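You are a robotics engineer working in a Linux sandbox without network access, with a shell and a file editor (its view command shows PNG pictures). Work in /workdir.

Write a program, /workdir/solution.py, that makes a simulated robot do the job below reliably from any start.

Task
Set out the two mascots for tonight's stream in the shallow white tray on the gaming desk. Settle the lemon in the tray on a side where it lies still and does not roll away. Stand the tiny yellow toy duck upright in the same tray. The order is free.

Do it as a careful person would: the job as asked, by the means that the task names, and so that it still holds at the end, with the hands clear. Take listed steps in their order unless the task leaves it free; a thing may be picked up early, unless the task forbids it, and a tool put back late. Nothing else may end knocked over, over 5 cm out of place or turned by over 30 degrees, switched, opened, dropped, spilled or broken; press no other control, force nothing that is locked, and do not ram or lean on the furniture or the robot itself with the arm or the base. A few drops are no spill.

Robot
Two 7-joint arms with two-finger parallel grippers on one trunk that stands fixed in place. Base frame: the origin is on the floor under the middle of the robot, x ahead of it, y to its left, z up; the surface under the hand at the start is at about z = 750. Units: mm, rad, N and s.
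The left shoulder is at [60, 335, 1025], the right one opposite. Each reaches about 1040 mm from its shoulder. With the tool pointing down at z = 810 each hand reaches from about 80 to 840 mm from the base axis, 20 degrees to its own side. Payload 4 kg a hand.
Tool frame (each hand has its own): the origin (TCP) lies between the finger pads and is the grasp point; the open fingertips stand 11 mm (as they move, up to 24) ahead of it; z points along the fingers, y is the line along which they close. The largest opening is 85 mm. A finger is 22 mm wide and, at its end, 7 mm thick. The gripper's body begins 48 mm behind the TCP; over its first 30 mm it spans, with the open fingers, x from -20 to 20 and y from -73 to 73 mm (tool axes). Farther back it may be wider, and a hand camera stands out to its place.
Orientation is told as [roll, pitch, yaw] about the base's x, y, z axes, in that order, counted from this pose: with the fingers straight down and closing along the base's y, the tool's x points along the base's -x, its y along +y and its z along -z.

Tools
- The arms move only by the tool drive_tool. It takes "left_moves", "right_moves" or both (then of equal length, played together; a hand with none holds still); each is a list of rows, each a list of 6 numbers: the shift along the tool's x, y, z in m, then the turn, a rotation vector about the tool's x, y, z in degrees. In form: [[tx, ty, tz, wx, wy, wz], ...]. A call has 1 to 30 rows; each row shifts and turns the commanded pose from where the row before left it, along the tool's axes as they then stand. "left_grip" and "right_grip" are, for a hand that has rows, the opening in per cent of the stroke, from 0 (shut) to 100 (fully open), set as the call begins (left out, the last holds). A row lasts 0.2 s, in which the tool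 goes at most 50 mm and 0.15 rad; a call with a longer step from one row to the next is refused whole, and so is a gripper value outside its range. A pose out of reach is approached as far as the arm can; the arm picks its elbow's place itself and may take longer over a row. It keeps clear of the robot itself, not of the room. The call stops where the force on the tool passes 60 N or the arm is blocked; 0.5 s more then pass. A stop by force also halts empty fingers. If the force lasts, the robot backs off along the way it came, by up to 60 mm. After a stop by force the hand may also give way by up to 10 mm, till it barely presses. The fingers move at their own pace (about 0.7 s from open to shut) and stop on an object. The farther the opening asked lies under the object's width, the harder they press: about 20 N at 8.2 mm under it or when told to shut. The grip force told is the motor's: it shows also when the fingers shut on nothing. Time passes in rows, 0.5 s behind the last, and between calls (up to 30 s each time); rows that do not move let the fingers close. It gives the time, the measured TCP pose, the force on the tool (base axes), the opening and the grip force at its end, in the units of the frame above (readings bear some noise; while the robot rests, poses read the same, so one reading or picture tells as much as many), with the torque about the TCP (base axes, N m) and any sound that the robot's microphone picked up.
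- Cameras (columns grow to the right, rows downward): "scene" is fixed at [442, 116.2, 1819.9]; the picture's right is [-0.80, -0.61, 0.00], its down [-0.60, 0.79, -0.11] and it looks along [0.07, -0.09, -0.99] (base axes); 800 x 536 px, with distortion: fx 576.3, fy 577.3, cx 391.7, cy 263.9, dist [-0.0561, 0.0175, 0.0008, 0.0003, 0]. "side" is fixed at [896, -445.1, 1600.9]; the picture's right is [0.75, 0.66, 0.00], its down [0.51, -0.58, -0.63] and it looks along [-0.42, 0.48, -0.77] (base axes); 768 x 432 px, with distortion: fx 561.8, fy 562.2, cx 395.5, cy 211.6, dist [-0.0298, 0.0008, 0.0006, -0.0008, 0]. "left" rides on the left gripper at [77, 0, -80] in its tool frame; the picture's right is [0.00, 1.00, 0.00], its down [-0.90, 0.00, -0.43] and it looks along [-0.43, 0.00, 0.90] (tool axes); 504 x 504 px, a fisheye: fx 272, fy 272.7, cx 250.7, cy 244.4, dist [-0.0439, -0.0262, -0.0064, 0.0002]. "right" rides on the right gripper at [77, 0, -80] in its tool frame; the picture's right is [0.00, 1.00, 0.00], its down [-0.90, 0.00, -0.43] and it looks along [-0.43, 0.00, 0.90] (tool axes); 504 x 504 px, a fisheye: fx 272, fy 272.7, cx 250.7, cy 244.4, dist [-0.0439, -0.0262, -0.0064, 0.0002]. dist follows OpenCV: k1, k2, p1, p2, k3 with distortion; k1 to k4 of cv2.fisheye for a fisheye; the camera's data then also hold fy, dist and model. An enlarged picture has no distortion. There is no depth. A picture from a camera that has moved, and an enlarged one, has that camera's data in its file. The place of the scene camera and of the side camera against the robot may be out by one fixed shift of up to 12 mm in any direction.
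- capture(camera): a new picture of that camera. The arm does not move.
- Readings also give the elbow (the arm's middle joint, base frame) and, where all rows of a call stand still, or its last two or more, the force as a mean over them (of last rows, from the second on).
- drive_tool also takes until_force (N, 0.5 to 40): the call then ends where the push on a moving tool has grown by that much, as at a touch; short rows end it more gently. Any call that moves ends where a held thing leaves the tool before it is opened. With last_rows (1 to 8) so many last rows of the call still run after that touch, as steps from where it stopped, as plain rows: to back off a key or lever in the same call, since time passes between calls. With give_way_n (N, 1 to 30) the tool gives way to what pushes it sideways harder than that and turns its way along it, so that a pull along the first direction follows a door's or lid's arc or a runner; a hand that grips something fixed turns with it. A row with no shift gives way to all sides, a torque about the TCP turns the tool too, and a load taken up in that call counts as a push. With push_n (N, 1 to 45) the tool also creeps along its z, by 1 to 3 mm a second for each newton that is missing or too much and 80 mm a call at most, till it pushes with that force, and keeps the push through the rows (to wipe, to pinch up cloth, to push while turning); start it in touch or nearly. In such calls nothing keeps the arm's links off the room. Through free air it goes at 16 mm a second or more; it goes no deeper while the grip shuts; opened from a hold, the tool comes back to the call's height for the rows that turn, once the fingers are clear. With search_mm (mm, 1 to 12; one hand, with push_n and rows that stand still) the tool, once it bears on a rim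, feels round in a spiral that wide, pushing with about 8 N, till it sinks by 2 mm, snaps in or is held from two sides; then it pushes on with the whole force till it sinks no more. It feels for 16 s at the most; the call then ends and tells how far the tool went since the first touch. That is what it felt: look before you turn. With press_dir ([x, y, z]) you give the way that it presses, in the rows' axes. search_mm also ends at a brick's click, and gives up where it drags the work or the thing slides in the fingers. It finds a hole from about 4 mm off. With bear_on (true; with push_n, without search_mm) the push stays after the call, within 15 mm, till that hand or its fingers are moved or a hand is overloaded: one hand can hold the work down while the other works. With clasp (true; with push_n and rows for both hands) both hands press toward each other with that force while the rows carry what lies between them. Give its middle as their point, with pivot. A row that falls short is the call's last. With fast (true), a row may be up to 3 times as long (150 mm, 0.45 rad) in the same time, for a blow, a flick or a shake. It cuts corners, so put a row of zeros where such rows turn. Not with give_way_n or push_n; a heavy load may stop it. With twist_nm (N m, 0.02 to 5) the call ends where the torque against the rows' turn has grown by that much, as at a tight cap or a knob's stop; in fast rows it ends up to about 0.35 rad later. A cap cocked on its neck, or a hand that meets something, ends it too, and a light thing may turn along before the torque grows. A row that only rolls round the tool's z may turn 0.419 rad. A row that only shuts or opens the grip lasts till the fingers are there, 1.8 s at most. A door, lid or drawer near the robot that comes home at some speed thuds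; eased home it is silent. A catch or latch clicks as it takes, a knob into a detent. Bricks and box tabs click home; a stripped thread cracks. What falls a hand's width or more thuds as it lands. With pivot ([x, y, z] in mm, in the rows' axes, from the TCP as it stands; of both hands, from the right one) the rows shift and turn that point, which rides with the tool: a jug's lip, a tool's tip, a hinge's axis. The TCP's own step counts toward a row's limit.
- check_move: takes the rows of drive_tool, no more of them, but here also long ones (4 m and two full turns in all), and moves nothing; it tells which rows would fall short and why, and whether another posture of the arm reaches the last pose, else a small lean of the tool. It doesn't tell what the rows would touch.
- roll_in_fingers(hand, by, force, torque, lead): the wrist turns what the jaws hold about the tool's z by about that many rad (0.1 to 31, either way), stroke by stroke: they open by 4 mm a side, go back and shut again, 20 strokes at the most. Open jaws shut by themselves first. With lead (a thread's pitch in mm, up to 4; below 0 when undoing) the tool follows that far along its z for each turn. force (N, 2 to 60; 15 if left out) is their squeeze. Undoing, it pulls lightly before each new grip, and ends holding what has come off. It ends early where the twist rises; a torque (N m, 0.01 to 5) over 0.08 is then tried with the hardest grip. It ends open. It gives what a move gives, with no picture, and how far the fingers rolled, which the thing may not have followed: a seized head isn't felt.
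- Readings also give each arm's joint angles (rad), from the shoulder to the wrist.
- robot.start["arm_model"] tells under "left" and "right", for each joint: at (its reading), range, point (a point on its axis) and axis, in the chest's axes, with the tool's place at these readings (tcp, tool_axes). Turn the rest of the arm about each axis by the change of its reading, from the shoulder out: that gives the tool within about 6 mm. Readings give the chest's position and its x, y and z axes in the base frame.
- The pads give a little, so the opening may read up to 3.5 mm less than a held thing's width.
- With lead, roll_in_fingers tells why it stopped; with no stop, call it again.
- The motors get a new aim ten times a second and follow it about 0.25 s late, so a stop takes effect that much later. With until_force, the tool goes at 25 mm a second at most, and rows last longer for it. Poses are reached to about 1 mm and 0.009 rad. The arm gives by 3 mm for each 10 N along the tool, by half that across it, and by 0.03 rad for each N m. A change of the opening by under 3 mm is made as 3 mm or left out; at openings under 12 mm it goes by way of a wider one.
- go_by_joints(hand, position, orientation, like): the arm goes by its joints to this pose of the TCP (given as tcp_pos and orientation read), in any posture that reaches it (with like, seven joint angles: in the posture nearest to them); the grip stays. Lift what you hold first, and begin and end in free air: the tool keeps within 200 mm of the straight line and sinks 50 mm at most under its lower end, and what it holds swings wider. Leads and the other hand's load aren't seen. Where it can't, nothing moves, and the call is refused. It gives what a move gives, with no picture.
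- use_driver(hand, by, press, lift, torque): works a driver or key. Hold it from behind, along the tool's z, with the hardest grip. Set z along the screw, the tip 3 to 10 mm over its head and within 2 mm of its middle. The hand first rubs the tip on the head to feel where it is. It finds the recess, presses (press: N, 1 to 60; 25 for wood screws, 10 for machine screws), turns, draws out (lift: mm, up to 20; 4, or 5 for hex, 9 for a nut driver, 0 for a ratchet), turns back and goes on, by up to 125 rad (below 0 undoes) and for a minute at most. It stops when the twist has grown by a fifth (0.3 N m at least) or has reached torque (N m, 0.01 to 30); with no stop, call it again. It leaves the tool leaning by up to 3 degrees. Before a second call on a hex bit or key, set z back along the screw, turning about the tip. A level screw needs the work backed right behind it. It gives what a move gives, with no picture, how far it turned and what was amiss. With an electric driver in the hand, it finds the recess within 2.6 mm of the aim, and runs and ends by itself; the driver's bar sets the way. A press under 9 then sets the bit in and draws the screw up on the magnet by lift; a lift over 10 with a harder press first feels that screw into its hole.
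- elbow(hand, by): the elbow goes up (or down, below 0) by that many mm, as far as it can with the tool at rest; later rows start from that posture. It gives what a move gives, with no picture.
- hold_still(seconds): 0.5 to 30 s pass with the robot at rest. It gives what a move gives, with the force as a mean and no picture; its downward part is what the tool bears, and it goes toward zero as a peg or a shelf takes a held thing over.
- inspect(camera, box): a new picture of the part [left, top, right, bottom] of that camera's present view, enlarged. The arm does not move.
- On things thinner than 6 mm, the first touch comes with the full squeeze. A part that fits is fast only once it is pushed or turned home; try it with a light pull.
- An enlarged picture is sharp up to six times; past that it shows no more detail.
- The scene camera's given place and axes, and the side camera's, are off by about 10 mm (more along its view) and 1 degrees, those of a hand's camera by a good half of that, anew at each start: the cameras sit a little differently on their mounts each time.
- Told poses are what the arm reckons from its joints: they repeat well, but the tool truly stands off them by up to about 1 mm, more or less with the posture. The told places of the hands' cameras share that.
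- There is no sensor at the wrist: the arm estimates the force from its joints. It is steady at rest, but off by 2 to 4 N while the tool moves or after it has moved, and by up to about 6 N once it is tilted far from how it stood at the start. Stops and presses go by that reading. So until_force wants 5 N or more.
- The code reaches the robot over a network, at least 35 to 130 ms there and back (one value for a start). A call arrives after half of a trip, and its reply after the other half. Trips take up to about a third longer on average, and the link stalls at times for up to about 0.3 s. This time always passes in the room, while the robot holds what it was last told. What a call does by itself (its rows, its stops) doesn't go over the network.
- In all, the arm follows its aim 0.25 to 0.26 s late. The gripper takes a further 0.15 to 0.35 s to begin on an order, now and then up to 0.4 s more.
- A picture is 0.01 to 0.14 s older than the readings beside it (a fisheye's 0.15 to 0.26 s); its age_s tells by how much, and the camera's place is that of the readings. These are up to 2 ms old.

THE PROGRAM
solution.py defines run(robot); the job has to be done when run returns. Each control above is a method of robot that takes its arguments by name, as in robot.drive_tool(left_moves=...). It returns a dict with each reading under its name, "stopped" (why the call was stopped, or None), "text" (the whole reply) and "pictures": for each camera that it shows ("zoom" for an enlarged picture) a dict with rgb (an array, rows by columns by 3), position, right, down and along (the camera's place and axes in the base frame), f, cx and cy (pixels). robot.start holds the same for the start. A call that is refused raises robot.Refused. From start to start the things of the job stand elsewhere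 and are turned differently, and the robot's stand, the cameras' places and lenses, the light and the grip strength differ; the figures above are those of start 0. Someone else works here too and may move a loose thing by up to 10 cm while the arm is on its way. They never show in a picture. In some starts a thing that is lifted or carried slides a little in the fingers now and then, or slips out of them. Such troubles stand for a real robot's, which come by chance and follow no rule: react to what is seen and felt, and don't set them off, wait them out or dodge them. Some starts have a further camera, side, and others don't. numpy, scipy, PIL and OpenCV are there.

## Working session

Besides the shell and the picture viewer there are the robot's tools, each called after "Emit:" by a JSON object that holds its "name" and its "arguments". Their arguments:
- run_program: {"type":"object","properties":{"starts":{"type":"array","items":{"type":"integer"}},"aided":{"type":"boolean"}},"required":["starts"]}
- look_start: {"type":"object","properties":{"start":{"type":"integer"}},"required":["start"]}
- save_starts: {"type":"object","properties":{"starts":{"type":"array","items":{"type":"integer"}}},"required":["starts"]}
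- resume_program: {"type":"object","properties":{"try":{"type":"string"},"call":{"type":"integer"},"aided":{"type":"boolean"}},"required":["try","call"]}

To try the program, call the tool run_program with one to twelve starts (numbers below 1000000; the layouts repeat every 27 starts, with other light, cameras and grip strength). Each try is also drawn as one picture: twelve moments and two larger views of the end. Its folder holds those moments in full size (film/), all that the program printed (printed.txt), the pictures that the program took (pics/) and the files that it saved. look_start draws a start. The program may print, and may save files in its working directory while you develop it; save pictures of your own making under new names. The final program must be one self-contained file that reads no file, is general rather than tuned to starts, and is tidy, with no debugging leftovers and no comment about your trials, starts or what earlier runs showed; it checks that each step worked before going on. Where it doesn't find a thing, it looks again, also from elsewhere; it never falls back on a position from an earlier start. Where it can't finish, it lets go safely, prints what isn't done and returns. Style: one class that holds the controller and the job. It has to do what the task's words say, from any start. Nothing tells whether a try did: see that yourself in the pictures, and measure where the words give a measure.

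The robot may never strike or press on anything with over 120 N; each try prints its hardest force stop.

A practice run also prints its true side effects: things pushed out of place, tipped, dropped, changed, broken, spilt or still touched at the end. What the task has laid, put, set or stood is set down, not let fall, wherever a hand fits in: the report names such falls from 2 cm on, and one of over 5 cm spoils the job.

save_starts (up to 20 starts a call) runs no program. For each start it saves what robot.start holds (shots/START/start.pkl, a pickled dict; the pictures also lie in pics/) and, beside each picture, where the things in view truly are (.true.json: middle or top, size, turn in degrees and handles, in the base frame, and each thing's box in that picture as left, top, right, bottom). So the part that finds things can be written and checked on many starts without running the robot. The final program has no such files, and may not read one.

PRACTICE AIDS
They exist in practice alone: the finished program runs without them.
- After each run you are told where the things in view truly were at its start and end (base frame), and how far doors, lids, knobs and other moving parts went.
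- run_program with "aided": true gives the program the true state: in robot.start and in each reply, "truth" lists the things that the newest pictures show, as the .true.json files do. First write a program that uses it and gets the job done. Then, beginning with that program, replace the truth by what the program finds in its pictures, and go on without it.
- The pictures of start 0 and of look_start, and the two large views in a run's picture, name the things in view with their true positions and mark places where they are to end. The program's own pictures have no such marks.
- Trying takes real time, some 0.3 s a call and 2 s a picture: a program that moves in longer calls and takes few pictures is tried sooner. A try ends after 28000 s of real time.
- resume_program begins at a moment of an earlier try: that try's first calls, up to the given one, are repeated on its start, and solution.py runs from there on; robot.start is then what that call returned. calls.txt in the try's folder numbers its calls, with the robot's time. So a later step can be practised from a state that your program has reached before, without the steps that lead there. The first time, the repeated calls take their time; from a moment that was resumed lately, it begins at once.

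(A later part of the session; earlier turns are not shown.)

View /workdir/runs/008_start7/film.png

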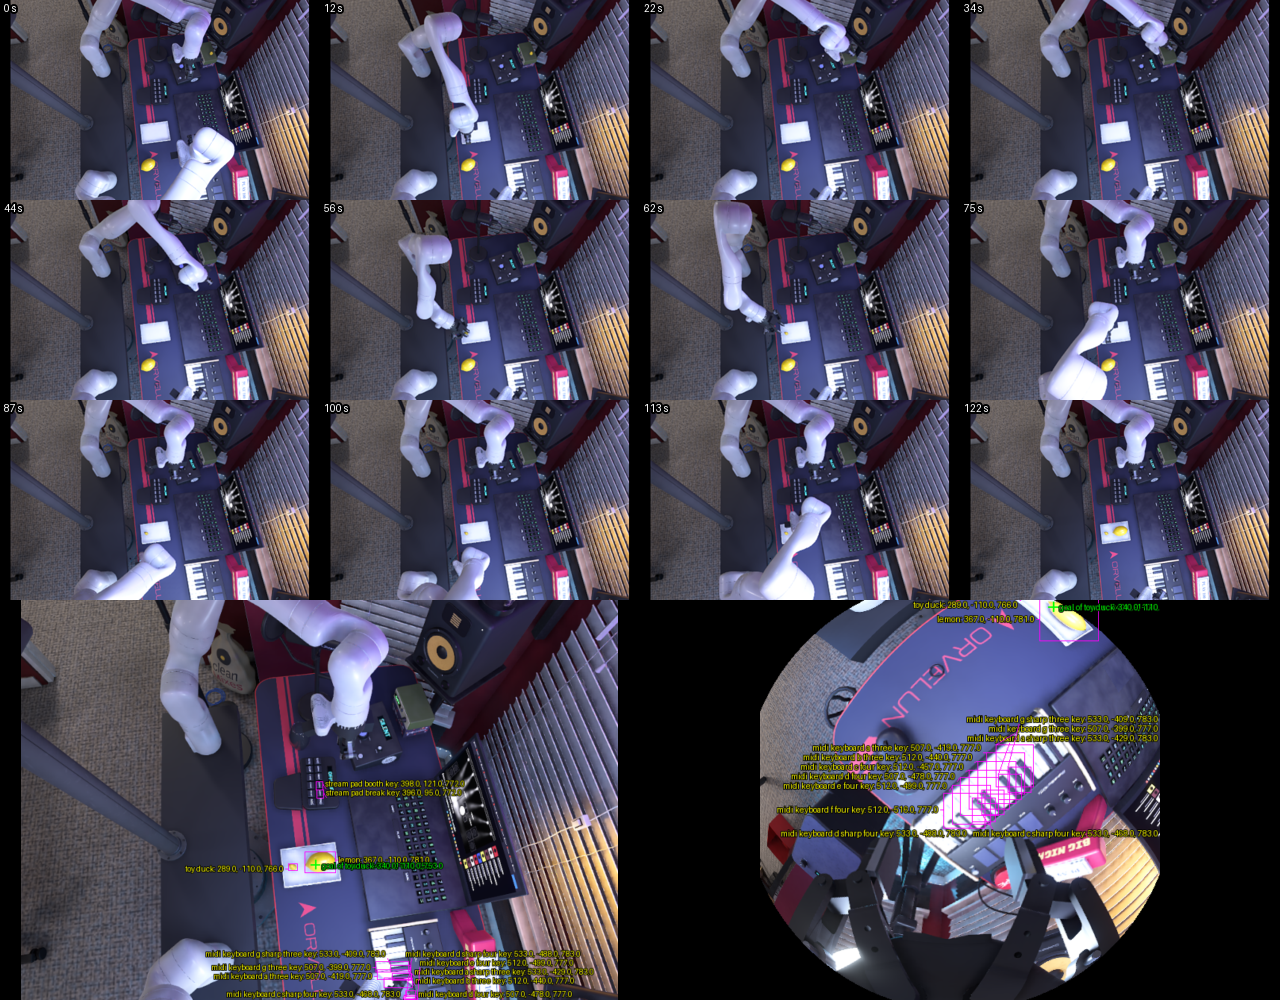

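Emit:
{"name": "run_program", "arguments": {"starts": [22,4,6,10,17,8,13,19], "aided": true}}

```text
start 22: the program ran to its end; ended at 140 s after 111 calls; force stops 0; side effects: none; picture: runs/009_start22/film.png
truly, at the start (base frame, mm): lemon middle [425.0, -439.0, 778.0], turned -90.0 degrees; badge blanks tray top [340.0, -160.0, 753.0], turned -90.0 degrees; toy duck middle [732.0, 222.0, 862.0], turned 94.0 degrees; midi keyboard d sharp three key middle [533.0, -400.0, 783.0], turned to -0.0 degrees (shut 0.0, open 4.0); midi keyboard f sharp three key middle [533.0, -439.0, 783.0], turned to -0.0 degrees (shut 0.0, open 4.0); midi keyboard c sharp three key middle [533.0, -381.0, 783.0], turned to -0.0 degrees (shut 0.0, open 4.0); midi keyboard e three key middle [512.0, -411.0, 777.0], turned to -0.0 degrees (shut 0.0, open 4.0); midi keyboard d three key middle [507.0, -390.0, 777.0], turned to -0.0 degrees (shut 0.0, open 4.0); midi keyboard f three key middle [512.0, -428.0, 777.0], turned to -0.0 degrees (shut 0.0, open 4.0); midi keyboard g three key middle [507.0, -449.0, 777.0], turned to -0.0 degrees (shut 0.0, open 4.0); midi keyboard g sharp three key middle [533.0, -459.0, 783.0], turned to -0.0 degrees (shut 0.0, open 4.0); midi keyboard c three key middle [512.0, -369.0, 777.0], turned to -0.0 degrees (shut 0.0, open 4.0); midi keyboard a three key middle [507.0, -469.0, 777.0], turned to -0.0 degrees (shut 0.0, open 4.0); midi keyboard a sharp three key middle [533.0, -479.0, 783.0], turned to -0.0 degrees (shut 0.0, open 4.0); midi keyboard b three key middle [512.0, -490.0, 777.0], turned to -0.0 degrees (shut 0.0, open 4.0); midi keyboard space knob middle [617.0, -416.0, 797.0], turned to 60.0 degrees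 (shut 0.0, open 270.0)
truly, at the end (base frame, mm): lemon middle [368.0, -160.0, 781.0], turned 0.0 degrees; badge blanks tray top [340.0, -160.0, 753.0], turned -90.0 degrees; toy duck middle [291.0, -163.0, 766.0], turned 27.0 degrees; midi keyboard g three key middle [507.0, -449.0, 778.0], turned to -0.0 degrees (shut 0.0, open 4.0); midi keyboard a three key middle [507.0, -469.0, 778.0], turned to -0.0 degrees (shut 0.0, open 4.0); monitor mono key middle [535.0, 144.0, 790.0], slid to -0.0 (shut 0.0, open 3.0); midi keyboard f three key middle [512.0, -428.0, 778.0], turned to -0.0 degrees (shut 0.0, open 4.0); midi keyboard g sharp three key middle [533.0, -459.0, 783.0], turned to -0.0 degrees (shut 0.0, open 4.0); midi keyboard f sharp three key middle [533.0, -439.0, 783.0], turned to -0.0 degrees (shut 0.0, open 4.0); midi keyboard e three key middle [512.0, -411.0, 778.0], turned to -0.0 degrees (shut 0.0, open 4.0); midi keyboard b three key middle [512.0, -490.0, 778.0], turned to -0.0 degrees (shut 0.0, open 4.0); midi keyboard a sharp three key middle [533.0, -479.0, 783.0], turned to -0.0 degrees (shut 0.0, open 4.0); midi keyboard d three key middle [507.0, -390.0, 778.0], turned to -0.0 degrees (shut 0.0, open 4.0); midi keyboard c four key middle [512.0, -507.0, 778.0], turned to -0.0 degrees (shut 0.0, open 4.0); stream pad intro key middle [402.0, 124.0, 772.0], slid to -0.0 (shut 0.0, open 3.0); midi keyboard d sharp three key middle [533.0, -400.0, 783.0], turned to -0.0 degrees (shut 0.0, open 4.0)
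truly, parts that move: midi keyboard d sharp three key turns from 0 (shut) to 4 (open) degrees: -0 at the start, -0 to -0 on the way, -0 at the end; midi keyboard f sharp three key turns from 0 (shut) to 4 (open) degrees: -0 at the start, -0 to -0 on the way, -0 at the end; midi keyboard c sharp three key turns from 0 (shut) to 4 (open) degrees: -0 at the start, -0 to -0 on the way, -0 at the end; midi keyboard e three key turns from 0 (shut) to 4 (open) degrees: -0 at the start, -0 to -0 on the way, -0 at the end; midi keyboard d three key turns from 0 (shut) to 4 (open) degrees: -0 at the start, -0 to -0 on the way, -0 at the end; midi keyboard f three key turns from 0 (shut) to 4 (open) degrees: -0 at the start, -0 to -0 on the way, -0 at the end; midi keyboard g three key turns from 0 (shut) to 4 (open) degrees: -0 at the start, -0 to -0 on the way, -0 at the end; midi keyboard g sharp three key turns from 0 (shut) to 4 (open) degrees: -0 at the start, -0 to -0 on the way, -0 at the end
The duck stands in the tray.
The lemon lies still in the tray.

start 4: the program ran to its end; ended at 148 s after 112 calls; force stops 0; side effects: none; picture: runs/009_start4/film.png
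truly, at the start (base frame, mm): lemon middle [351.0, -408.0, 778.0], turned 164.0 degrees; badge blanks tray top [390.0, -210.0, 753.0], turned -90.0 degrees; toy duck middle [751.0, 251.0, 862.0], turned -3.0 degrees; desk microphone middle [478.0, 305.0, 947.0], turned -28.0 degrees; smoked glass jar middle [408.0, 180.0, 800.0], turned -90.0 degrees; stream pad live key middle [454.0, 100.0, 772.0], slid to -0.0 (shut 0.0, open 3.0); stream pad intro key middle [452.0, 74.0, 772.0], slid to -0.0 (shut 0.0, open 3.0); stream pad mute key middle [428.0, 102.0, 772.0], slid to -0.0 (shut 0.0, open 3.0); stream pad clip key middle [426.0, 76.0, 772.0], slid to -0.0 (shut 0.0, open 3.0); stream pad desk key middle [450.0, 48.0, 772.0], slid to -0.0 (shut 0.0, open 3.0); stream pad cam one key middle [424.0, 49.0, 772.0], slid to -0.0 (shut 0.0, open 3.0); stream pad booth key middle [448.0, 21.0, 772.0], slid to -0.0 (shut 0.0, open 3.0); stream pad cam two key middle [422.0, 23.0, 772.0], slid to -0.0 (shut 0.0, open 3.0); badge blanks tray middle [390.0, -210.0, 756.0], turned -90.0 degrees; monitor mono key middle [585.0, 94.0, 790.0], slid to -0.0 (shut 0.0, open 3.0); midi keyboard c three key middle [562.0, -420.0, 777.0], turned to -0.0 degrees (shut 0.0, open 4.0)
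truly, at the end (base frame, mm): lemon middle [416.0, -211.0, 781.0], turned -177.0 degrees; badge blanks tray top [390.0, -210.0, 753.0], turned -90.0 degrees; toy duck middle [341.0, -210.0, 766.0], turned -82.0 degrees; desk microphone middle [478.0, 305.0, 947.0], turned -28.0 degrees; smoked glass jar middle [408.0, 180.0, 800.0], turned -90.0 degrees; stream pad live key middle [454.0, 100.0, 772.0], slid to -0.0 (shut 0.0, open 3.0); stream pad mute key middle [428.0, 102.0, 772.0], slid to -0.0 (shut 0.0, open 3.0); stream pad intro key middle [452.0, 74.0, 772.0], slid to -0.0 (shut 0.0, open 3.0); stream pad clip key middle [426.0, 76.0, 772.0], slid to -0.0 (shut 0.0, open 3.0); stream pad desk key middle [450.0, 48.0, 772.0], slid to -0.0 (shut 0.0, open 3.0); stream pad cam one key middle [424.0, 49.0, 772.0], slid to -0.0 (shut 0.0, open 3.0); stream pad booth key middle [448.0, 21.0, 772.0], slid to -0.0 (shut 0.0, open 3.0); midi keyboard d three key middle [557.0, -441.0, 777.0], turned to -0.0 degrees (shut 0.0, open 4.0); stream pad cam two key middle [422.0, 23.0, 772.0], slid to -0.0 (shut 0.0, open 3.0); monitor mono key middle [585.0, 94.0, 790.0], slid to -0.0 (shut 0.0, open 3.0); midi keyboard e three key middle [562.0, -461.0, 777.0], turned to -0.0 degrees (shut 0.0, open 4.0)
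truly, parts that move: stream pad live key slides from 0 (shut) to 3 (open) mm: -0 at the start, -0 to -0 on the way, -0 at the end; stream pad intro key slides from 0 (shut) to 3 (open) mm: -0 at the start, -0 to -0 on the way, -0 at the end; stream pad mute key slides from 0 (shut) to 3 (open) mm: -0 at the start, -0 to -0 on the way, -0 at the end; stream pad clip key slides from 0 (shut) to 3 (open) mm: -0 at the start, -0 to -0 on the way, -0 at the end; stream pad desk key slides from 0 (shut) to 3 (open) mm: -0 at the start, -0 to -0 on the way, -0 at the end; stream pad cam one key slides from 0 (shut) to 3 (open) mm: -0 at the start, -0 to -0 on the way, -0 at the end; stream pad booth key slides from 0 (shut) to 3 (open) mm: -0 at the start, -0 to -0 on the way, -0 at the end; stream pad cam two key slides from 0 (shut) to 3 (open) mm: -0 at the start, -0 to -0 on the way, -0 at the end
The duck stands in the tray.
The lemon lies still in the tray.

start 6: the program ran to its end; ended at 148 s after 106 calls; force stops 0; side effects: none; picture: runs/009_start6/film.png
truly, at the start (base frame, mm): lemon middle [333.0, -362.0, 778.0], turned 51.0 degrees; badge blanks tray top [340.0, -160.0, 753.0], turned -90.0 degrees; toy duck middle [694.0, 309.0, 862.0], turned -2.0 degrees; headphone level knob middle [594.0, 151.0, 808.0], turned to 40.0 degrees (shut 0.0, open 270.0); monitor volume knob middle [554.0, 212.0, 803.0], turned to 90.0 degrees (shut 0.0, open 270.0); monitor mono key middle [535.0, 144.0, 790.0], slid to -0.0 (shut 0.0, open 3.0); desk microphone middle [428.0, 355.0, 947.0], turned -28.0 degrees; input trim knob middle [576.0, 282.0, 808.0], turned to 130.0 degrees (shut 0.0, open 270.0); monitor mute key middle [517.0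, 272.0, 790.0], slid to -0.0 (shut 0.0, open 3.0); interface gain knob middle [680.0, 230.0, 829.0], turned to 0.0 degrees (shut 0.0, open 270.0); midi keyboard c three key middle [512.0, -370.0, 777.0], turned to -0.0 degrees (shut 0.0, open 4.0); monitor controller middle [575.0, 215.0, 781.0], turned -82.0 degrees; midi keyboard c sharp three key middle [533.0, -381.0, 783.0], turned to -0.0 degrees (shut 0.0, open 4.0); midi keyboard d three key middle [507.0, -391.0, 777.0], turned to -0.0 degrees (shut 0.0, open 4.0); interface input key middle [681.0, 262.0, 833.0], slid to -0.0 (shut 0.0, open 3.0); midi keyboard d sharp three key middle [533.0, -400.0, 783.0], turned to -0.0 degrees (shut 0.0, open 4.0)
truly, at the end (base frame, mm): lemon middle [367.0, -160.0, 781.0], turned 6.0 degrees; badge blanks tray top [340.0, -160.0, 753.0], turned -90.0 degrees; toy duck middle [290.0, -160.0, 766.0], turned -87.0 degrees; midi keyboard g three key middle [507.0, -449.0, 777.0], turned to -0.0 degrees (shut 0.0, open 4.0); midi keyboard a three key middle [507.0, -469.0, 777.0], turned to -0.0 degrees (shut 0.0, open 4.0); monitor mono key middle [535.0, 144.0, 790.0], slid to -0.0 (shut 0.0, open 3.0); midi keyboard f three key middle [512.0, -428.0, 777.0], turned to -0.0 degrees (shut 0.0, open 4.0); midi keyboard g sharp three key middle [533.0, -459.0, 783.0], turned to -0.0 degrees (shut 0.0, open 4.0); midi keyboard f sharp three key middle [533.0, -440.0, 783.0], turned to -0.0 degrees (shut 0.0, open 4.0); midi keyboard e three key middle [512.0, -411.0, 777.0], turned to -0.0 degrees (shut 0.0, open 4.0); midi keyboard b three key middle [512.0, -490.0, 777.0], turned to -0.0 degrees (shut 0.0, open 4.0); midi keyboard a sharp three key middle [533.0,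 -479.0, 783.0], turned to -0.0 degrees (shut 0.0, open 4.0); midi keyboard d three key middle [507.0, -391.0, 777.0], turned to -0.0 degrees (shut 0.0, open 4.0); midi keyboard c four key middle [512.0, -507.0, 777.0], turned to -0.0 degrees (shut 0.0, open 4.0); stream pad intro key middle [402.0, 124.0, 772.0], slid to -0.0 (shut 0.0, open 3.0); midi keyboard d sharp three key middle [533.0, -400.0, 783.0], turned to -0.0 degrees (shut 0.0, open 4.0)
truly, parts that move: headphone level knob turns from 0 (shut) to 270 (open) degrees: 40 at the start, 40 to 40 on the way, 40 at the end; monitor volume knob turns from 0 (shut) to 270 (open) degrees: 90 at the start, 90 to 90 on the way, 90 at the end; monitor mono key slides from 0 (shut) to 3 (open) mm: -0 at the start, -0 to -0 on the way, -0 at the end; input trim knob turns from 0 (shut) to 270 (open) degrees: 130 at the start, 130 to 130 on the way, 130 at the end; monitor mute key slides from 0 (shut) to 3 (open) mm: -0 at the start, -0 to -0 on the way, -0 at the end; interface gain knob turns from 0 (shut) to 270 (open) degrees: 0 at the start, 0 to 0 on the way, 0 at the end; midi keyboard c three key turns from 0 (shut) to 4 (open) degrees: -0 at the start, -0 to -0 on the way, -0 at the end; midi keyboard c sharp three key turns from 0 (shut) to 4 (open) degrees: -0 at the start, -0 to -0 on the way, -0 at the end
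The duck stands in the tray.
The lemon lies still in the tray.

start 10: the program ran to its end; ended at 117 s after 100 calls; force stops 0; side effects: lemon broken; picture: runs/009_start10/film.png
truly, at the start (base frame, mm): lemon middle [307.0, -302.0, 778.0], turned 7.0 degrees; badge blanks tray top [340.0, -110.0, 753.0], turned -90.0 degrees; toy duck middle [703.0, 362.0, 862.0], turned -90.0 degrees; stream pad desk key middle [400.0, 148.0, 772.0], slid to -0.0 (shut 0.0, open 3.0); stream pad booth key middle [398.0, 121.0, 772.0], slid to -0.0 (shut 0.0, open 3.0); monitor mono key middle [535.0, 194.0, 790.0], slid to -0.0 (shut 0.0, open 3.0); stream pad intro key middle [402.0, 174.0, 772.0], slid to -0.0 (shut 0.0, open 3.0); stream pad break key middle [396.0, 95.0, 772.0], slid to -0.0 (shut 0.0, open 3.0); stream pad cam one key middle [374.0, 149.0, 772.0], slid to -0.0 (shut 0.0, open 3.0); stream pad cam two key middle [372.0, 123.0, 772.0], slid to -0.0 (shut 0.0, open 3.0); stream pad live key middle [404.0, 200.0, 772.0], slid to -0.0 (shut 0.0, open 3.0); stream pad clip key middle [376.0, 176.0, 772.0], slid to -0.0 (shut 0.0, open 3.0); stream pad chat key middle [370.0, 97.0, 772.0], slid to -0.0 (shut 0.0, open 3.0); stream pad end key middle [394.0, 68.0, 772.0], slid to -0.0 (shut 0.0, open 3.0); stream pad mute key middle [378.0, 202.0, 772.0], slid to -0.0 (shut 0.0, open 3.0); stream pad ads key middle [368.0, 70.0, 772.0], slid to -0.0 (shut 0.0, open 3.0)
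truly, at the end (base frame, mm): lemon middle [364.0, -111.0, 781.0], turned 1.0 degrees; badge blanks tray top [340.0, -110.0, 753.0], turned -90.0 degrees; toy duck middle [291.0, -109.0, 766.0], turned -152.0 degrees; midi keyboard d four key middle [507.0, -478.0, 777.0], turned to -0.0 degrees (shut 0.0, open 4.0); midi keyboard c four key middle [512.0, -457.0, 777.0], turned to -0.0 degrees (shut 0.0, open 4.0); midi keyboard b three key middle [512.0, -440.0, 777.0], turned to -0.0 degrees (shut 0.0, open 4.0); midi keyboard a three key middle [507.0, -419.0, 777.0], turned to -0.0 degrees (shut 0.0, open 4.0); midi keyboard c sharp four key middle [533.0, -468.0, 783.0], turned to -0.0 degrees (shut 0.0, open 4.0); midi keyboard a sharp three key middle [533.0, -429.0, 783.0], turned to -0.0 degrees (shut 0.0, open 4.0); midi keyboard g three key middle [507.0, -399.0, 777.0], turned to -0.0 degrees (shut 0.0, open 4.0); midi keyboard e four key middle [512.0, -499.0, 777.0], turned to -0.0 degrees (shut 0.0, open 4.0); midi keyboard d sharp four key middle [533.0, -488.0, 783.0], turned to -0.0 degrees (shut 0.0, open 4.0); midi keyboard g sharp three key middle [533.0, -409.0, 783.0], turned to -0.0 degrees (shut 0.0, open 4.0); midi keyboard f four key middle [512.0, -516.0, 777.0], turned to -0.0 degrees (shut 0.0, open 4.0); stream pad booth key middle [398.0, 121.0, 772.0], slid to -0.0 (shut 0.0, open 3.0); stream pad break key middle [396.0, 95.0, 772.0], slid to -0.0 (shut 0.0, open 3.0)
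truly, parts that move: stream pad desk key slides from 0 (shut) to 3 (open) mm: -0 at the start, -0 to -0 on the way, -0 at the end; stream pad booth key slides from 0 (shut) to 3 (open) mm: -0 at the start, -0 to -0 on the way, -0 at the end; monitor mono key slides from 0 (shut) to 3 (open) mm: -0 at the start, -0 to -0 on the way, -0 at the end; stream pad intro key slides from 0 (shut) to 3 (open) mm: -0 at the start, -0 to -0 on the way, -0 at the end; stream pad break key slides from 0 (shut) to 3 (open) mm: -0 at the start, -0 to -0 on the way, -0 at the end; stream pad cam one key slides from 0 (shut) to 3 (open) mm: -0 at the start, -0 to -0 on the way, -0 at the end; stream pad cam two key slides from 0 (shut) to 3 (open) mm: -0 at the start, -0 to -0 on the way, -0 at the end; stream pad live key slides from 0 (shut) to 3 (open) mm: -0 at the start, -0 to -0 on the way, -0 at the end
The duck stands in the tray.
The lemon lies still in the tray.

start 17: the program ran to its end; ended at 144 s after 106 calls; force stops 0; side effects: lemon broken; picture: runs/009_start17/film.png
truly, at the start (base frame, mm): lemon middle [315.0, -258.0, 778.0], turned 101.0 degrees; badge blanks tray top [390.0, -110.0, 753.0], turned -90.0 degrees; toy duck middle [804.0, 272.0, 862.0], turned 109.0 degrees; monitor mono key middle [585.0, 194.0, 790.0], slid to -0.0 (shut 0.0, open 3.0); headphone level knob middle [644.0, 201.0, 808.0], turned to 40.0 degrees (shut 0.0, open 270.0); stream pad desk key middle [450.0, 148.0, 772.0], slid to -0.0 (shut 0.0, open 3.0); monitor volume knob middle [604.0, 262.0, 803.0], turned to 90.0 degrees (shut 0.0, open 270.0); stream pad booth key middle [448.0, 121.0, 772.0], slid to -0.0 (shut 0.0, open 3.0); stream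 pad intro key middle [452.0, 174.0, 772.0], slid to -0.0 (shut 0.0, open 3.0); stream pad break key middle [446.0, 95.0, 772.0], slid to -0.0 (shut 0.0, open 3.0); stream pad live key middle [454.0, 200.0, 772.0], slid to -0.0 (shut 0.0, open 3.0); stream pad cam one key middle [424.0, 149.0, 772.0], slid to -0.0 (shut 0.0, open 3.0); stream pad cam two key middle [422.0, 123.0, 772.0], slid to -0.0 (shut 0.0, open 3.0); stream pad clip key middle [426.0, 176.0, 772.0], slid to -0.0 (shut 0.0, open 3.0); stream pad end key middle [444.0, 68.0, 772.0], slid to -0.0 (shut 0.0, open 3.0); stream pad chat key middle [420.0, 97.0, 772.0], slid to -0.0 (shut 0.0, open 3.0)
truly, at the end (base frame, mm): lemon middle [412.0, -110.0, 781.0], turned -177.0 degrees; badge blanks tray top [390.0, -110.0, 753.0], turned -90.0 degrees; toy duck middle [339.0, -109.0, 766.0], turned 39.0 degrees; stream pad booth key middle [448.0, 121.0, 772.0], slid to -0.0 (shut 0.0, open 3.0); stream pad break key middle [446.0, 95.0, 772.0], slid to -0.0 (shut 0.0, open 3.0); stream pad cam two key middle [422.0, 123.0, 772.0], slid to -0.0 (shut 0.0, open 3.0); stream pad chat key middle [420.0, 97.0, 772.0], slid to -0.0 (shut 0.0, open 3.0); stream pad desk key middle [450.0, 148.0, 772.0], slid to -0.0 (shut 0.0, open 3.0); stream pad end key middle [444.0, 68.0, 772.0], slid to -0.0 (shut 0.0, open 3.0); stream pad cam one key middle [424.0, 149.0, 772.0], slid to -0.0 (shut 0.0, open 3.0); wireless mouse middle [427.0, -535.0, 773.0], turned -115.0 degrees; stream pad ads key middle [418.0, 70.0, 772.0], slid to -0.0 (shut 0.0, open 3.0); stream pad intro key middle [452.0, 174.0, 772.0], slid to -0.0 (shut 0.0, open 3.0); stream pad clip key middle [426.0, 176.0, 772.0], slid to -0.0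 (shut 0.0, open 3.0); stream pad live key middle [454.0, 200.0, 772.0], slid to -0.0 (shut 0.0, open 3.0); stream key pad middle [408.0, 138.0, 758.0], turned -94.0 degrees
truly, parts that move: monitor mono key slides from 0 (shut) to 3 (open) mm: -0 at the start, -0 to -0 on the way, -0 at the end; headphone level knob turns from 0 (shut) to 270 (open) degrees: 40 at the start, 40 to 40 on the way, 40 at the end; stream pad desk key slides from 0 (shut) to 3 (open) mm: -0 at the start, -0 to -0 on the way, -0 at the end; monitor volume knob turns from 0 (shut) to 270 (open) degrees: 90 at the start, 90 to 90 on the way, 90 at the end; stream pad booth key slides from 0 (shut) to 3 (open) mm: -0 at the start, -0 to -0 on the way, -0 at the end; stream pad intro key slides from 0 (shut) to 3 (open) mm: -0 at the start, -0 to -0 on the way, -0 at the end; stream pad break key slides from 0 (shut) to 3 (open) mm: -0 at the start, -0 to -0 on the way, -0 at the end; stream pad live key slides from 0 (shut) to 3 (open) mm: -0 at the start, -0 to -0 on the way, -0 at the end
The duck stands in the tray.
The lemon lies still in the tray.

start 8: the program ran to its end; ended at 143 s after 109 calls; force stops 0; side effects: none; picture: runs/009_start8/film.png
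truly, at the start (base frame, mm): lemon middle [285.0, -349.0, 778.0], turned -177.0 degrees; badge blanks tray top [290.0, -160.0, 753.0], turned -90.0 degrees; toy duck middle [681.0, 261.0, 862.0], turned 172.0 degrees; headphone level knob middle [544.0, 151.0, 808.0], turned to 40.0 degrees (shut 0.0, open 270.0); monitor mono key middle [485.0, 144.0, 790.0], slid to -0.0 (shut 0.0, open 3.0); monitor volume knob middle [504.0, 212.0, 803.0], turned to 90.0 degrees (shut 0.0, open 270.0); stream pad desk key middle [350.0, 98.0, 772.0], slid to -0.0 (shut 0.0, open 3.0); stream pad booth key middle [348.0, 71.0, 772.0], slid to -0.0 (shut 0.0, open 3.0); stream pad intro key middle [352.0, 124.0, 772.0], slid to -0.0 (shut 0.0, open 3.0); stream pad break key middle [346.0, 45.0, 772.0], slid to -0.0 (shut 0.0, open 3.0); midi keyboard c sharp three key middle [483.0, -381.0, 783.0], turned to -0.0 degrees (shut 0.0, open 4.0); midi keyboard c three key middle [462.0, -370.0, 777.0], turned to -0.0 degrees (shut 0.0, open 4.0); stream pad live key middle [354.0, 150.0, 772.0], slid to -0.0 (shut 0.0, open 3.0); stream pad end key middle [344.0, 18.0, 772.0], slid to -0.0 (shut 0.0, open 3.0); stream pad cam one key middle [324.0, 99.0, 772.0], slid to -0.0 (shut 0.0, open 3.0); midi keyboard d sharp three key middle [483.0, -400.0, 783.0], turned to -0.0 degrees (shut 0.0, open 4.0)
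truly, at the end (base frame, mm): lemon middle [315.0, -159.0, 781.0], turned -177.0 degrees; badge blanks tray top [290.0, -160.0, 753.0], turned -90.0 degrees; toy duck middle [242.0, -161.0, 766.0], turned 92.0 degrees; midi keyboard g sharp three key middle [483.0, -459.0, 783.0], turned to -0.0 degrees (shut 0.0, open 4.0); midi keyboard f sharp three key middle [483.0, -439.0, 783.0], turned to -0.0 degrees (shut 0.0, open 4.0); midi keyboard g three key middle [457.0, -449.0, 777.0], turned to -0.0 degrees (shut 0.0, open 4.0); headphone level knob middle [544.0, 151.0, 808.0], turned to 40.0 degrees (shut 0.0, open 270.0); midi keyboard a sharp three key middle [483.0, -479.0, 783.0], turned to -0.0 degrees (shut 0.0, open 4.0); midi keyboard a three key middle [457.0, -469.0, 777.0], turned to -0.0 degrees (shut 0.0, open 4.0); monitor mono key middle [485.0, 144.0, 790.0], slid to -0.0 (shut 0.0, open 3.0); midi keyboard f three key middle [462.0, -428.0, 777.0], turned to -0.0 degrees (shut 0.0, open 4.0); midi keyboard e three key middle [462.0, -411.0, 777.0], turned to -0.0 degrees (shut 0.0, open 4.0); midi keyboard d sharp three key middle [483.0, -400.0, 783.0], turned to -0.0 degrees (shut 0.0, open 4.0); midi keyboard b three key middle [462.0, -490.0, 777.0], turned to -0.0 degrees (shut 0.0, open 4.0); midi keyboard d three key middle [457.0, -390.0, 777.0], turned to -0.0 degrees (shut 0.0, open 4.0); midi keyboard c four key middle [462.0, -507.0, 777.0], turned to -0.0 degrees (shut 0.0, open 4.0)
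truly, parts that move: headphone level knob turns from 0 (shut) to 270 (open) degrees: 40 at the start, 40 to 40 on the way, 40 at the end; monitor mono key slides from 0 (shut) to 3 (open) mm: -0 at the start, -0 to -0 on the way, -0 at the end; monitor volume knob turns from 0 (shut) to 270 (open) degrees: 90 at the start, 90 to 90 on the way, 90 at the end; stream pad desk key slides from 0 (shut) to 3 (open) mm: -0 at the start, -0 to -0 on the way, -0 at the end; stream pad booth key slides from 0 (shut) to 3 (open) mm: -0 at the start, -0 to -0 on the way, -0 at the end; stream pad intro key slides from 0 (shut) to 3 (open) mm: -0 at the start, -0 to -0 on the way, -0 at the end; stream pad break key slides from 0 (shut) to 3 (open) mm: -0 at the start, -0 to -0 on the way, -0 at the end; midi keyboard c sharp three key turns from 0 (shut) to 4 (open) degrees: -0 at the start, -0 to -0 on the way, -0 at the end
The duck stands in the tray.
The lemon lies still in the tray.

start 13: the program ran to its end; ended at 1769 s after 1332 calls; force stops 0; side effects: duck tipped; lemon broken; picture: runs/009_start13/film.png
truly, at the start (base frame, mm): lemon middle [287.0, -309.0, 778.0], turned -109.0 degrees; badge blanks tray top [340.0, -160.0, 753.0], turned -90.0 degrees; toy duck middle [709.0, 246.0, 862.0], turned -26.0 degrees; headphone level knob middle [594.0, 151.0, 808.0], turned to 40.0 degrees (shut 0.0, open 270.0); monitor mono key middle [535.0, 144.0, 790.0], slid to -0.0 (shut 0.0, open 3.0); monitor volume knob middle [554.0, 212.0, 803.0], turned to 90.0 degrees (shut 0.0, open 270.0); midi keyboard c three key middle [512.0, -370.0, 777.0], turned to -0.0 degrees (shut 0.0, open 4.0); midi keyboard c sharp three key middle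 [533.0, -381.0, 783.0], turned to -0.0 degrees (shut 0.0, open 4.0); midi keyboard d three key middle [507.0, -391.0, 777.0], turned to -0.0 degrees (shut 0.0, open 4.0); midi keyboard d sharp three key middle [533.0, -400.0, 783.0], turned to -0.0 degrees (shut 0.0, open 4.0); laptop save key middle [602.0, -232.0, 774.0], slid to -0.0 (shut 0.0, open 3.0); laptop undo key middle [602.0, -32.0, 774.0], slid to -0.0 (shut 0.0, open 3.0); midi keyboard e three key middle [512.0, -411.0, 777.0], turned to -0.0 degrees (shut 0.0, open 4.0); laptop record key middle [602.0, -192.0, 774.0], slid to -0.0 (shut 0.0, open 3.0); midi keyboard tone knob middle [617.0, -382.0, 797.0], turned to 0.0 degrees (shut 0.0, open 270.0); interface gain knob middle [680.0, 230.0, 829.0], turned to 0.0 degrees (shut 0.0, open 270.0)
truly, at the end (base frame, mm): lemon middle [369.0, -156.0, 781.0], turned -178.0 degrees; badge blanks tray top [347.0, -156.0, 753.0], turned -90.0 degrees; toy duck middle [330.0, -134.0, 760.0], turned -166.0 degrees; midi keyboard g three key middle [507.0, -449.0, 777.0], turned to -0.0 degrees (shut 0.0, open 4.0); midi keyboard a three key middle [507.0, -469.0, 777.0], turned to -0.0 degrees (shut 0.0, open 4.0); midi keyboard f three key middle [512.0, -428.0, 777.0], turned to -0.0 degrees (shut 0.0, open 4.0); monitor mono key middle [536.0, 145.0, 790.0], slid to -0.0 (shut 0.0, open 3.0); midi keyboard g sharp three key middle [533.0, -459.0, 783.0], turned to -0.0 degrees (shut 0.0, open 4.0); midi keyboard f sharp three key middle [533.0, -440.0, 783.0], turned to -0.0 degrees (shut 0.0, open 4.0); midi keyboard e three key middle [512.0, -411.0, 777.0], turned to -0.0 degrees (shut 0.0, open 4.0); midi keyboard b three key middle [512.0, -490.0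, 777.0], turned to -0.0 degrees (shut 0.0, open 4.0); midi keyboard a sharp three key middle [533.0, -479.0, 783.0], turned to -0.0 degrees (shut 0.0, open 4.0); midi keyboard d three key middle [507.0, -391.0, 777.0], turned to -0.0 degrees (shut 0.0, open 4.0); midi keyboard c four key middle [512.0, -507.0, 777.0], turned to -0.0 degrees (shut 0.0, open 4.0); midi keyboard d sharp three key middle [533.0, -400.0, 783.0], turned to -0.0 degrees (shut 0.0, open 4.0); stream pad intro key middle [402.0, 124.0, 772.0], slid to -0.0 (shut 0.0, open 3.0)
truly, parts that move: headphone level knob turns from 0 (shut) to 270 (open) degrees: 40 at the start, 40 to 40 on the way, 40 at the end; monitor mono key slides from 0 (shut) to 3 (open) mm: -0 at the start, -0 to -0 on the way, -0 at the end; monitor volume knob turns from 0 (shut) to 270 (open) degrees: 90 at the start, 90 to 90 on the way, 90 at the end; midi keyboard c three key turns from 0 (shut) to 4 (open) degrees: -0 at the start, -0 to -0 on the way, -0 at the end; midi keyboard c sharp three key turns from 0 (shut) to 4 (open) degrees: -0 at the start, -0 to -0 on the way, -0 at the end; midi keyboard d three key turns from 0 (shut) to 4 (open) degrees: -0 at the start, -0 to -0 on the way, -0 at the end; midi keyboard d sharp three key turns from 0 (shut) to 4 (open) degrees: -0 at the start, -0 to -0 on the way, -0 at the end; laptop save key slides from 0 (shut) to 3 (open) mm: -0 at the start, -0 to -0 on the way, -0 at the end
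Not done: standing the duck in the tray.
Not done: settling the lemon in the tray.

start 19: the program ran to its end; ended at 119 s after 103 calls; force stops 0; side effects: none; picture: runs/009_start19/film.png
truly, at the start (base frame, mm): lemon middle [291.0, -378.0, 778.0], turned 6.0 degrees; badge blanks tray top [340.0, -160.0, 753.0], turned -90.0 degrees; toy duck middle [697.0, 294.0, 862.0], turned 46.0 degrees; midi keyboard c sharp three key middle [533.0, -381.0, 783.0], turned to -0.0 degrees (shut 0.0, open 4.0); midi keyboard c three key middle [512.0, -369.0, 777.0], turned to -0.0 degrees (shut 0.0, open 4.0); midi keyboard d sharp three key middle [533.0, -400.0, 783.0], turned to -0.0 degrees (shut 0.0, open 4.0); midi keyboard tone knob middle [617.0, -382.0, 797.0], turned to 0.0 degrees (shut 0.0, open 270.0); midi keyboard d three key middle [507.0, -390.0, 777.0], turned to -0.0 degrees (shut 0.0, open 4.0); midi keyboard e three key middle [512.0, -411.0, 777.0], turned to -0.0 degrees (shut 0.0, open 4.0); midi keyboard space knob middle [617.0, -416.0, 797.0], turned to 60.0 degrees (shut 0.0, open 270.0); midi keyboard f three key middle [512.0, -428.0, 777.0], turned to -0.0 degrees (shut 0.0, open 4.0); midi keyboard f sharp three key middle [533.0, -439.0, 783.0], turned to -0.0 degrees (shut 0.0, open 4.0); desk microphone middle [428.0, 355.0, 947.0], turned -28.0 degrees; midi keyboard g three key middle [507.0, -449.0, 777.0], turned to -0.0 degrees (shut 0.0, open 4.0); midi keyboard g sharp three key middle [533.0, -459.0, 783.0], turned to -0.0 degrees (shut 0.0, open 4.0); midi keyboard drive knob middle [617.0, -450.0, 797.0], turned to 120.0 degrees (shut 0.0, open 270.0)
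truly, at the end (base frame, mm): lemon middle [364.0, -163.0, 781.0], turned 2.0 degrees; badge blanks tray top [340.0, -160.0, 753.0], turned -90.0 degrees; toy duck middle [292.0, -168.0, 766.0], turned 1.0 degrees; midi keyboard g three key middle [507.0, -449.0, 777.0], turned to -0.0 degrees (shut 0.0, open 4.0); midi keyboard a three key middle [507.0, -469.0, 777.0], turned to -0.0 degrees (shut 0.0, open 4.0); monitor mono key middle [535.0, 144.0, 790.0], slid to -0.0 (shut 0.0, open 3.0); midi keyboard f three key middle [512.0, -428.0, 777.0], turned to -0.0 degrees (shut 0.0, open 4.0); midi keyboard g sharp three key middle [533.0, -459.0, 783.0], turned to -0.0 degrees (shut 0.0, open 4.0); midi keyboard f sharp three key middle [533.0, -439.0, 783.0], turned to -0.0 degrees (shut 0.0, open 4.0); midi keyboard e three key middle [512.0, -411.0, 777.0], turned to -0.0 degrees (shut 0.0, open 4.0); midi keyboard b three key middle [512.0, -490.0, 777.0], turned to -0.0 degrees (shut 0.0, open 4.0); midi keyboard a sharp three key middle [533.0, -479.0, 783.0], turned to -0.0 degrees (shut 0.0, open 4.0); midi keyboard d three key middle [507.0, -390.0, 777.0], turned to -0.0 degrees (shut 0.0, open 4.0); midi keyboard c four key middle [512.0, -507.0, 777.0], turned to -0.0 degrees (shut 0.0, open 4.0); midi keyboard d sharp three key middle [533.0, -400.0, 783.0], turned to -0.0 degrees (shut 0.0, open 4.0); stream pad intro key middle [402.0, 124.0, 772.0], slid to -0.0 (shut 0.0, open 3.0)
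truly, parts that move: midi keyboard c sharp three key turns from 0 (shut) to 4 (open) degrees: -0 at the start, -0 to -0 on the way, -0 at the end; midi keyboard c three key turns from 0 (shut) to 4 (open) degrees: -0 at the start, -0 to -0 on the way, -0 at the end; midi keyboard d sharp three key turns from 0 (shut) to 4 (open) degrees: -0 at the start, -0 to -0 on the way, -0 at the end; midi keyboard tone knob turns from 0 (shut) to 270 (open) degrees: 0 at the start, 0 to 0 on the way, 0 at the end; midi keyboard d three key turns from 0 (shut) to 4 (open) degrees: -0 at the start, -0 to -0 on the way, -0 at the end; midi keyboard e three key turns from 0 (shut) to 4 (open) degrees: -0 at the start, -0 to -0 on the way, -0 at the end; midi keyboard space knob turns from 0 (shut) to 270 (open) degrees: 60 at the start, 60 to 60 on the way, 60 at the end; midi keyboard f three key turns from 0 (shut) to 4 (open) degrees: -0 at the start, -0 to -0 on the way, -0 at the end
The duck stands in the tray.
The lemon lies still in the tray.
```

```bash
cd /workdir; cat kin.py | head -60; cat lib.py
```

```text
import numpy as np
from scipy.spatial.transform import Rotation as Rot
class Arm:
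    def __init__(s,start,h):
        m=start['arm_model'][h]; s.at=np.array(m['at']); s.rng=np.array(m['range'])
        C=np.array(start['chest axes']).T; c=np.array(start['chest position'])
        s.pt=np.array(m['point'])@C.T+c; s.ax=np.array(m['axis'])@C.T; s.ax/=np.linalg.norm(s.ax,axis=1)[:,None]
        s.tcp=C@np.array(m['tcp'])+c; s.R=Rot.from_matrix(C@np.array(m['tool_axes']).T).as_matrix()
    def fk(s,q):
        R=np.eye(3);t=np.zeros(3);P=[];A=[]
        for i,Ri in enumerate(Rot.from_rotvec(s.ax*(q-s.at)[:,None]).as_matrix()):
            P.append(R@s.pt[i]+t);A.append(R@s.ax[i])
            t=t+R@(s.pt[i]-Ri@s.pt[i]);R=R@Ri
        return R@s.tcp+t,R@s.R,np.array(P),np.array(A)
    def swivel(s,P):
        a=P[5]-P[1];a/=np.linalg.norm(a);up=np.array([0,0,1.])-a[2]*a;up/=np.linalg.norm(up);l=np.cross(up,a)
        e=P[3]-P[1];return np.arctan2(e@l,e@up)
    def ik(s,p,R,q,sw=None,n=60):
        q=np.array(q,float)
        for _ in range(n):
            t,Q,P,A=s.fk(q)
            e=np.r_[(p-t)/300,Rot.from_matrix(R@Q.T).as_rotvec()];J=np.r_[np.cross(A,t-P).T/300,A.T]
            if sw is not None:
                s0=s.swivel(P);g=[(s.swivel(s.fk(q+1e-4*np.eye(7)[i])[2])-s0)/1e-4 if i<4 else 0 for i in range(7)]
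                e=np.r_[e,sw-s0];J=np.r_[J,[g]]
            if np.abs(e).max()<1e-3: return q,True
            d=J.T@np.linalg.solve(J@J.T+1e-4*np.eye(len(e)),e);q+=d*min(1,0.3/np.abs(d).max())
        return q,False
import pickle, json, glob, numpy as np, cv2
def load(n): return pickle.load(open(f'/workdir/shots/{n}/start.pkl','rb'))
def truth(n):
    T={}
    for f in glob.glob(f'/workdir/shots/{n}/pics/*.true.json'):
        for t in json.load(open(f))['things']: T[t['name']]=t
    return T
def origin(n):
    tr=truth(n)['badge blanks tray']; return np.array(tr.get('top',tr.get('centre')))*[1,1,0]
def loadpic(png):
    p=json.load(open(png[:-4]+'.json')); p['rgb']=cv2.imread(png)[...,::-1].copy()
    for k in('position','right','down','along'): p[k]=np.array(p[k],float)
    return p
def project(p,X):
    X=np.asarray(X,float); R=np.array([p['right'],p['down'],p['along']]); c=(X-p['position'])@R.T
    fx=p['f']; fy=p.get('fy',fx); d=p.get('dist')
    if p.get('model')=='fisheye':
        r=np.hypot(c[...,0],c[...,1])+1e-9; t=np.arctan2(r,c[...,2]); t2=t*t
        td=t*(1+t2*(d[0]+t2*(d[1]+t2*(d[2]+t2*d[3])))); x=c[...,0]/r*td; y=c[...,1]/r*td
    else:
        x=c[...,0]/c[...,2]; y=c[...,1]/c[...,2]
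        if d is not None:
            r2=x*x+y*y; k=1+r2*(d[0]+r2*(d[1]+r2*d[4]))
            x,y=x*k+2*d[2]*x*y+d[3]*(r2+2*x*x), y*k+d[2]*(r2+2*y*y)+2*d[3]*x*y
    return np.stack([x*fx+p['cx'],y*fy+p['cy']],-1)
def ray(p,uv):
    uv=np.asarray(uv,float); fx=p['f']; fy=p.get('fy',fx); d=p.get('dist')
    x=(uv[...,0]-p['cx'])/fx; y=(uv[...,1]-p['cy'])/fy
    if p.get('model')=='fisheye':
        td=np.hypot(x,y)+1e-9; t=td.copy()
        for _ in range(20):
            t2=t*t; t=np.minimum(td/(1+t2*(d[0]+t2*(d[1]+t2*(d[2]+t2*d[3])))),1.4)
        c=np.stack([x/td*np.sin(t),y/td*np.sin(t),np.cos(t)],-1)
    else:
        if d is not None:
            x0,y0=x,y
            for _ in range(10):
                r2=x*x+y*y; k=1+r2*(d[0]+r2*(d[1]+r2*d[4]))
                x,y=(x0-2*d[2]*x*y-d[3]*(r2+2*x*x))/k,(y0-d[2]*(r2+2*y*y)-2*d[3]*x*y)/k
        c=np.stack([x,y,np.ones_like(x)],-1); c/=np.linalg.norm(c,axis=-1,keepdims=True)
    return c@np.array([p['right'],p['down'],p['along']])
def tri(os_,ds):
    A=np.zeros((3,3));b=np.zeros(3)
    for o,d in zip(os_,ds):
        M=np.eye(3)-np.outer(d,d);A+=M;b+=M@o
    X=np.linalg.solve(A,b)
    return X,[float(np.linalg.norm(np.cross(X-o,d))) for o,d in zip(os_,ds)]
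def virt(p,target,half,size=400,up=(0,0,1)):
    """virtual pinhole view toward target, half = half-size in mm at the target"""
    a=np.asarray(target,float)-p['position']; D=np.linalg.norm(a); a/=D
    r=np.cross(a,up); r/=np.linalg.norm(r); dn=np.cross(a,r); f=size/2/half*D
    q=dict(position=p['position'],right=r,down=dn,along=a,f=f,cx=size/2,cy=size/2)
    g=np.stack(np.meshgrid(np.arange(size),np.arange(size)),-1)
    uv=project(p,p['position']+1000*ray(q,g)).astype(np.float32)
    q['rgb']=cv2.remap(p['rgb'],uv[...,0],uv[...,1],cv2.INTER_CUBIC)
    return q
```

```bash
cd /workdir; for s in 22 4 6 10 17 8 13 19; do echo == $s; awk '/^carry_lemon$/{f=1} f' runs/009_start$s/log.txt | grep -E ' dr r .* w [0-9.]+ ([1-9][0-9]\.|[5-9]\.)' | head -6 | sed 's/q \[[^]]*\]//' | cut -c1-130; done; for s in 7 23; do echo == $s; awk '/^carry_lemon$/{f=1} f' runs/008_start$s/log.txt | grep -E ' dr r .* w [0-9.]+ ([1-9][0-9]\.|[5-9]\.)' | head -2 | sed 's/q \[[^]]*\]//' | cut -c1-130; done
```

```text
== 22
  . 93 dr r t116 [ 426.2 -437.3  787.4]  F [-2.3 -0.6  7.3] w 53.6 24.4 
  . 94 dr r t117 [ 424.5 -437.6  821.9]  F [-0.4 -2.   0. ] w 52.8 22.6 
  . 95 dr r t121 [ 366.7 -159.2  821.3]  F [-1.1 -0.8 -1.1] w 52.8 22.8 
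    . 96 dr r t123 [ 366.  -161.1  794.3]  F [-0.7  0.6  0.4] w 52.8 22.7 
    . 97 dr r t125 [ 365.8 -160.2  790.3]  F [-0.9 -0.2  1.5] w 52.8 22.7 stopped in row 8 (right hand): the force on the tool cha
== 4
  . 91 dr r t113 [ 350.9 -410.2  786.5]  F [-0.9 -0.7  2. ] w 53.6 29.4 
  . 92 dr r t115 [ 350.7 -410.6  822.6]  F [-1.1 -0.4 -3.8] w 53.2 27.9 
  . 93 dr r t118 [ 416.5 -211.   822.2]  F [-0.9 -1.4 -0.1] w 53.2 28.1 
    . 94 dr r t120 [ 416.1 -212.   794.2]  F [ 0.9 -0.9  0.3] w 53.2 28.3 
    . 95 dr r t122 [ 416.4 -211.6  789.6]  F [-0.5  0.4  1.5] w 53.2 28.7 stopped in row 9 (right hand): the force on the tool cha
== 6
  . 88 dr r t111 [ 332.4 -364.4  785.7]  F [-1.9  1.   4.3] w 54.0 19.7 
  . 89 dr r t113 [ 332.6 -363.   823.3]  F [-0.5  1.3 -2.6] w 54.0 19.7 
  . 90 dr r t116 [ 366.8 -161.8  822.6]  F [-1.5 -1.2 -0.6] w 53.2 18.5 
    . 91 dr r t118 [ 365.8 -161.5  794.2]  F [-0.2  2.3  1.4] w 53.2 18.8 
    . 92 dr r t120 [ 365.2 -161.2  789.3]  F [-0.8  2.2  2.2] w 53.2 18.4 stopped in row 9 (right hand): the force on the tool cha
== 10
  . 82 dr r t95 [ 308.7 -301.8  787.3]  F [-2.1  1.5  4.8] w 48.3 31.4 
  . 83 dr r t96 [ 307.7 -302.4  822.4]  F [ 0.3  1.5 -0.5] w 48.3 31.0 
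  . 84 dr r t99 [ 365.6 -109.3  822.5]  F [-0.3  2.  -1.3] w 48.3 31.1 
    . 85 dr r t101 [ 364.8 -111.1  793.8]  F [-0.1  0.3  0.9] w 48.3 31.6 
    . 86 dr r t103 [ 365.6 -110.7  790.3]  F [0.6 1.2 1.7] w 48.3 31.3 stopped in row 8 (right hand): the force on the tool change
== 17
  . 88 dr r t111 [ 314.9 -261.   788.1]  F [ 0.8 -0.6  7.5] w 49.1 32.9 
  . 89 dr r t112 [ 314.4 -261.3  822.2]  F [ 1.3 -0.4 -1.3] w 47.7 33.9 
  . 90 dr r t116 [ 414.5 -109.5  823.2]  F [ 0.5 -0.9 -1.4] w 47.7 34.2 
    . 91 dr r t117 [ 414.5 -111.   794.6]  F [ 1.1 -0.1 -0.2] w 47.7 34.1 
    . 92 dr r t119 [ 415.1 -110.5  791.1]  F [ 1.4 -0.3  2.2] w 47.7 34.4 stopped in row 7 (right hand): the force on the tool cha
== 8
  . 91 dr r t112 [ 286.8 -351.9  785.7]  F [-1.  1.  1.] w 54.0 23.6 
  . 92 dr r t113 [ 287.6 -352.   822.4]  F [-1.2 -0.5 -5.1] w 54.0 23.7 
  . 93 dr r t116 [ 316.6 -161.1  822.6]  F [-0.2  0.2 -4. ] w 54.0 23.2 
    . 94 dr r t118 [ 317.  -160.6  794.5]  F [-1.2  0.4 -3.5] w 54.0 23.7 
    . 95 dr r t121 [ 317.4 -160.6  788.9]  F [-1.8  0.3 -1.2] w 54.0 23.4 stopped in row 10 (right hand): the force on the tool ch
== 13
  . 481 dr r t769 [ 289.2 -310.3  786.4]  F [-0.7 -0.4  7.6] w 47.5 33.0 
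  . 482 dr r t770 [ 288.3 -309.6  820.8]  F [ 1.1 -1.5 -0.4] w 47.5 32.9 
  . 483 dr r t773 [ 371.3 -158.9  822.8]  F [-0.6 -1.1  0.8] w 47.5 32.3 
    . 484 dr r t775 [ 371.1 -158.7  794.2]  F [ 2.1 -0.3  0.3] w 47.5 32.0 
    . 485 dr r t776 [ 371.9 -159.5  794.1]  F [1.2 1.8 3.2] w 47.5 32.4 stopped in row 4 (right hand): the force on the tool chang
    . 486 dr r t778 [ 371.9 -159.5  794. ]  F [1.6 0.8 1.8] w 47.2 31.9 stopped in row 5 (right hand): the force on the tool chang
== 19
  . 85 dr r t96 [ 293.1 -378.2  786.8]  F [-1.3 -0.3  3.1] w 54.4 25.6 
  . 86 dr r t97 [ 291.4 -378.2  823.6]  F [ 0.2 -0.2 -1.1] w 54.4 25.0 
  . 87 dr r t101 [ 367.3 -163.5  823.2]  F [-0.3 -1.4 -1.4] w 54.4 25.0 
    . 88 dr r t103 [ 366.6 -163.5  793.9]  F [ 0.5 -1.5  0. ] w 54.4 25.4 
    . 89 dr r t105 [ 366.  -163.4  789.6]  F [ 0.4 -2.2  1.9] w 54.4 25.6 stopped in row 8 (right hand): the force on the tool cha
== 7
  . 91 dr r t100 [ 279.8 -279.8  786.2]  F [ 0.7 -0.3  4.4] w 50.5 27.5 
  . 92 dr r t101 [ 279.9 -279.3  821.8]  F [ 1.6 -0.2 -1.4] w 50.5 27.5 
== 23
  . 91 dr r t102 [ 276.9 -259.   786.9]  F [ 0.6 -0.9  2.6] w 53.5 27.1 
  . 92 dr r t104 [ 276.2 -258.3  823.4]  F [-0.6  1.3 -2. ] w 53.5 26.9 
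```

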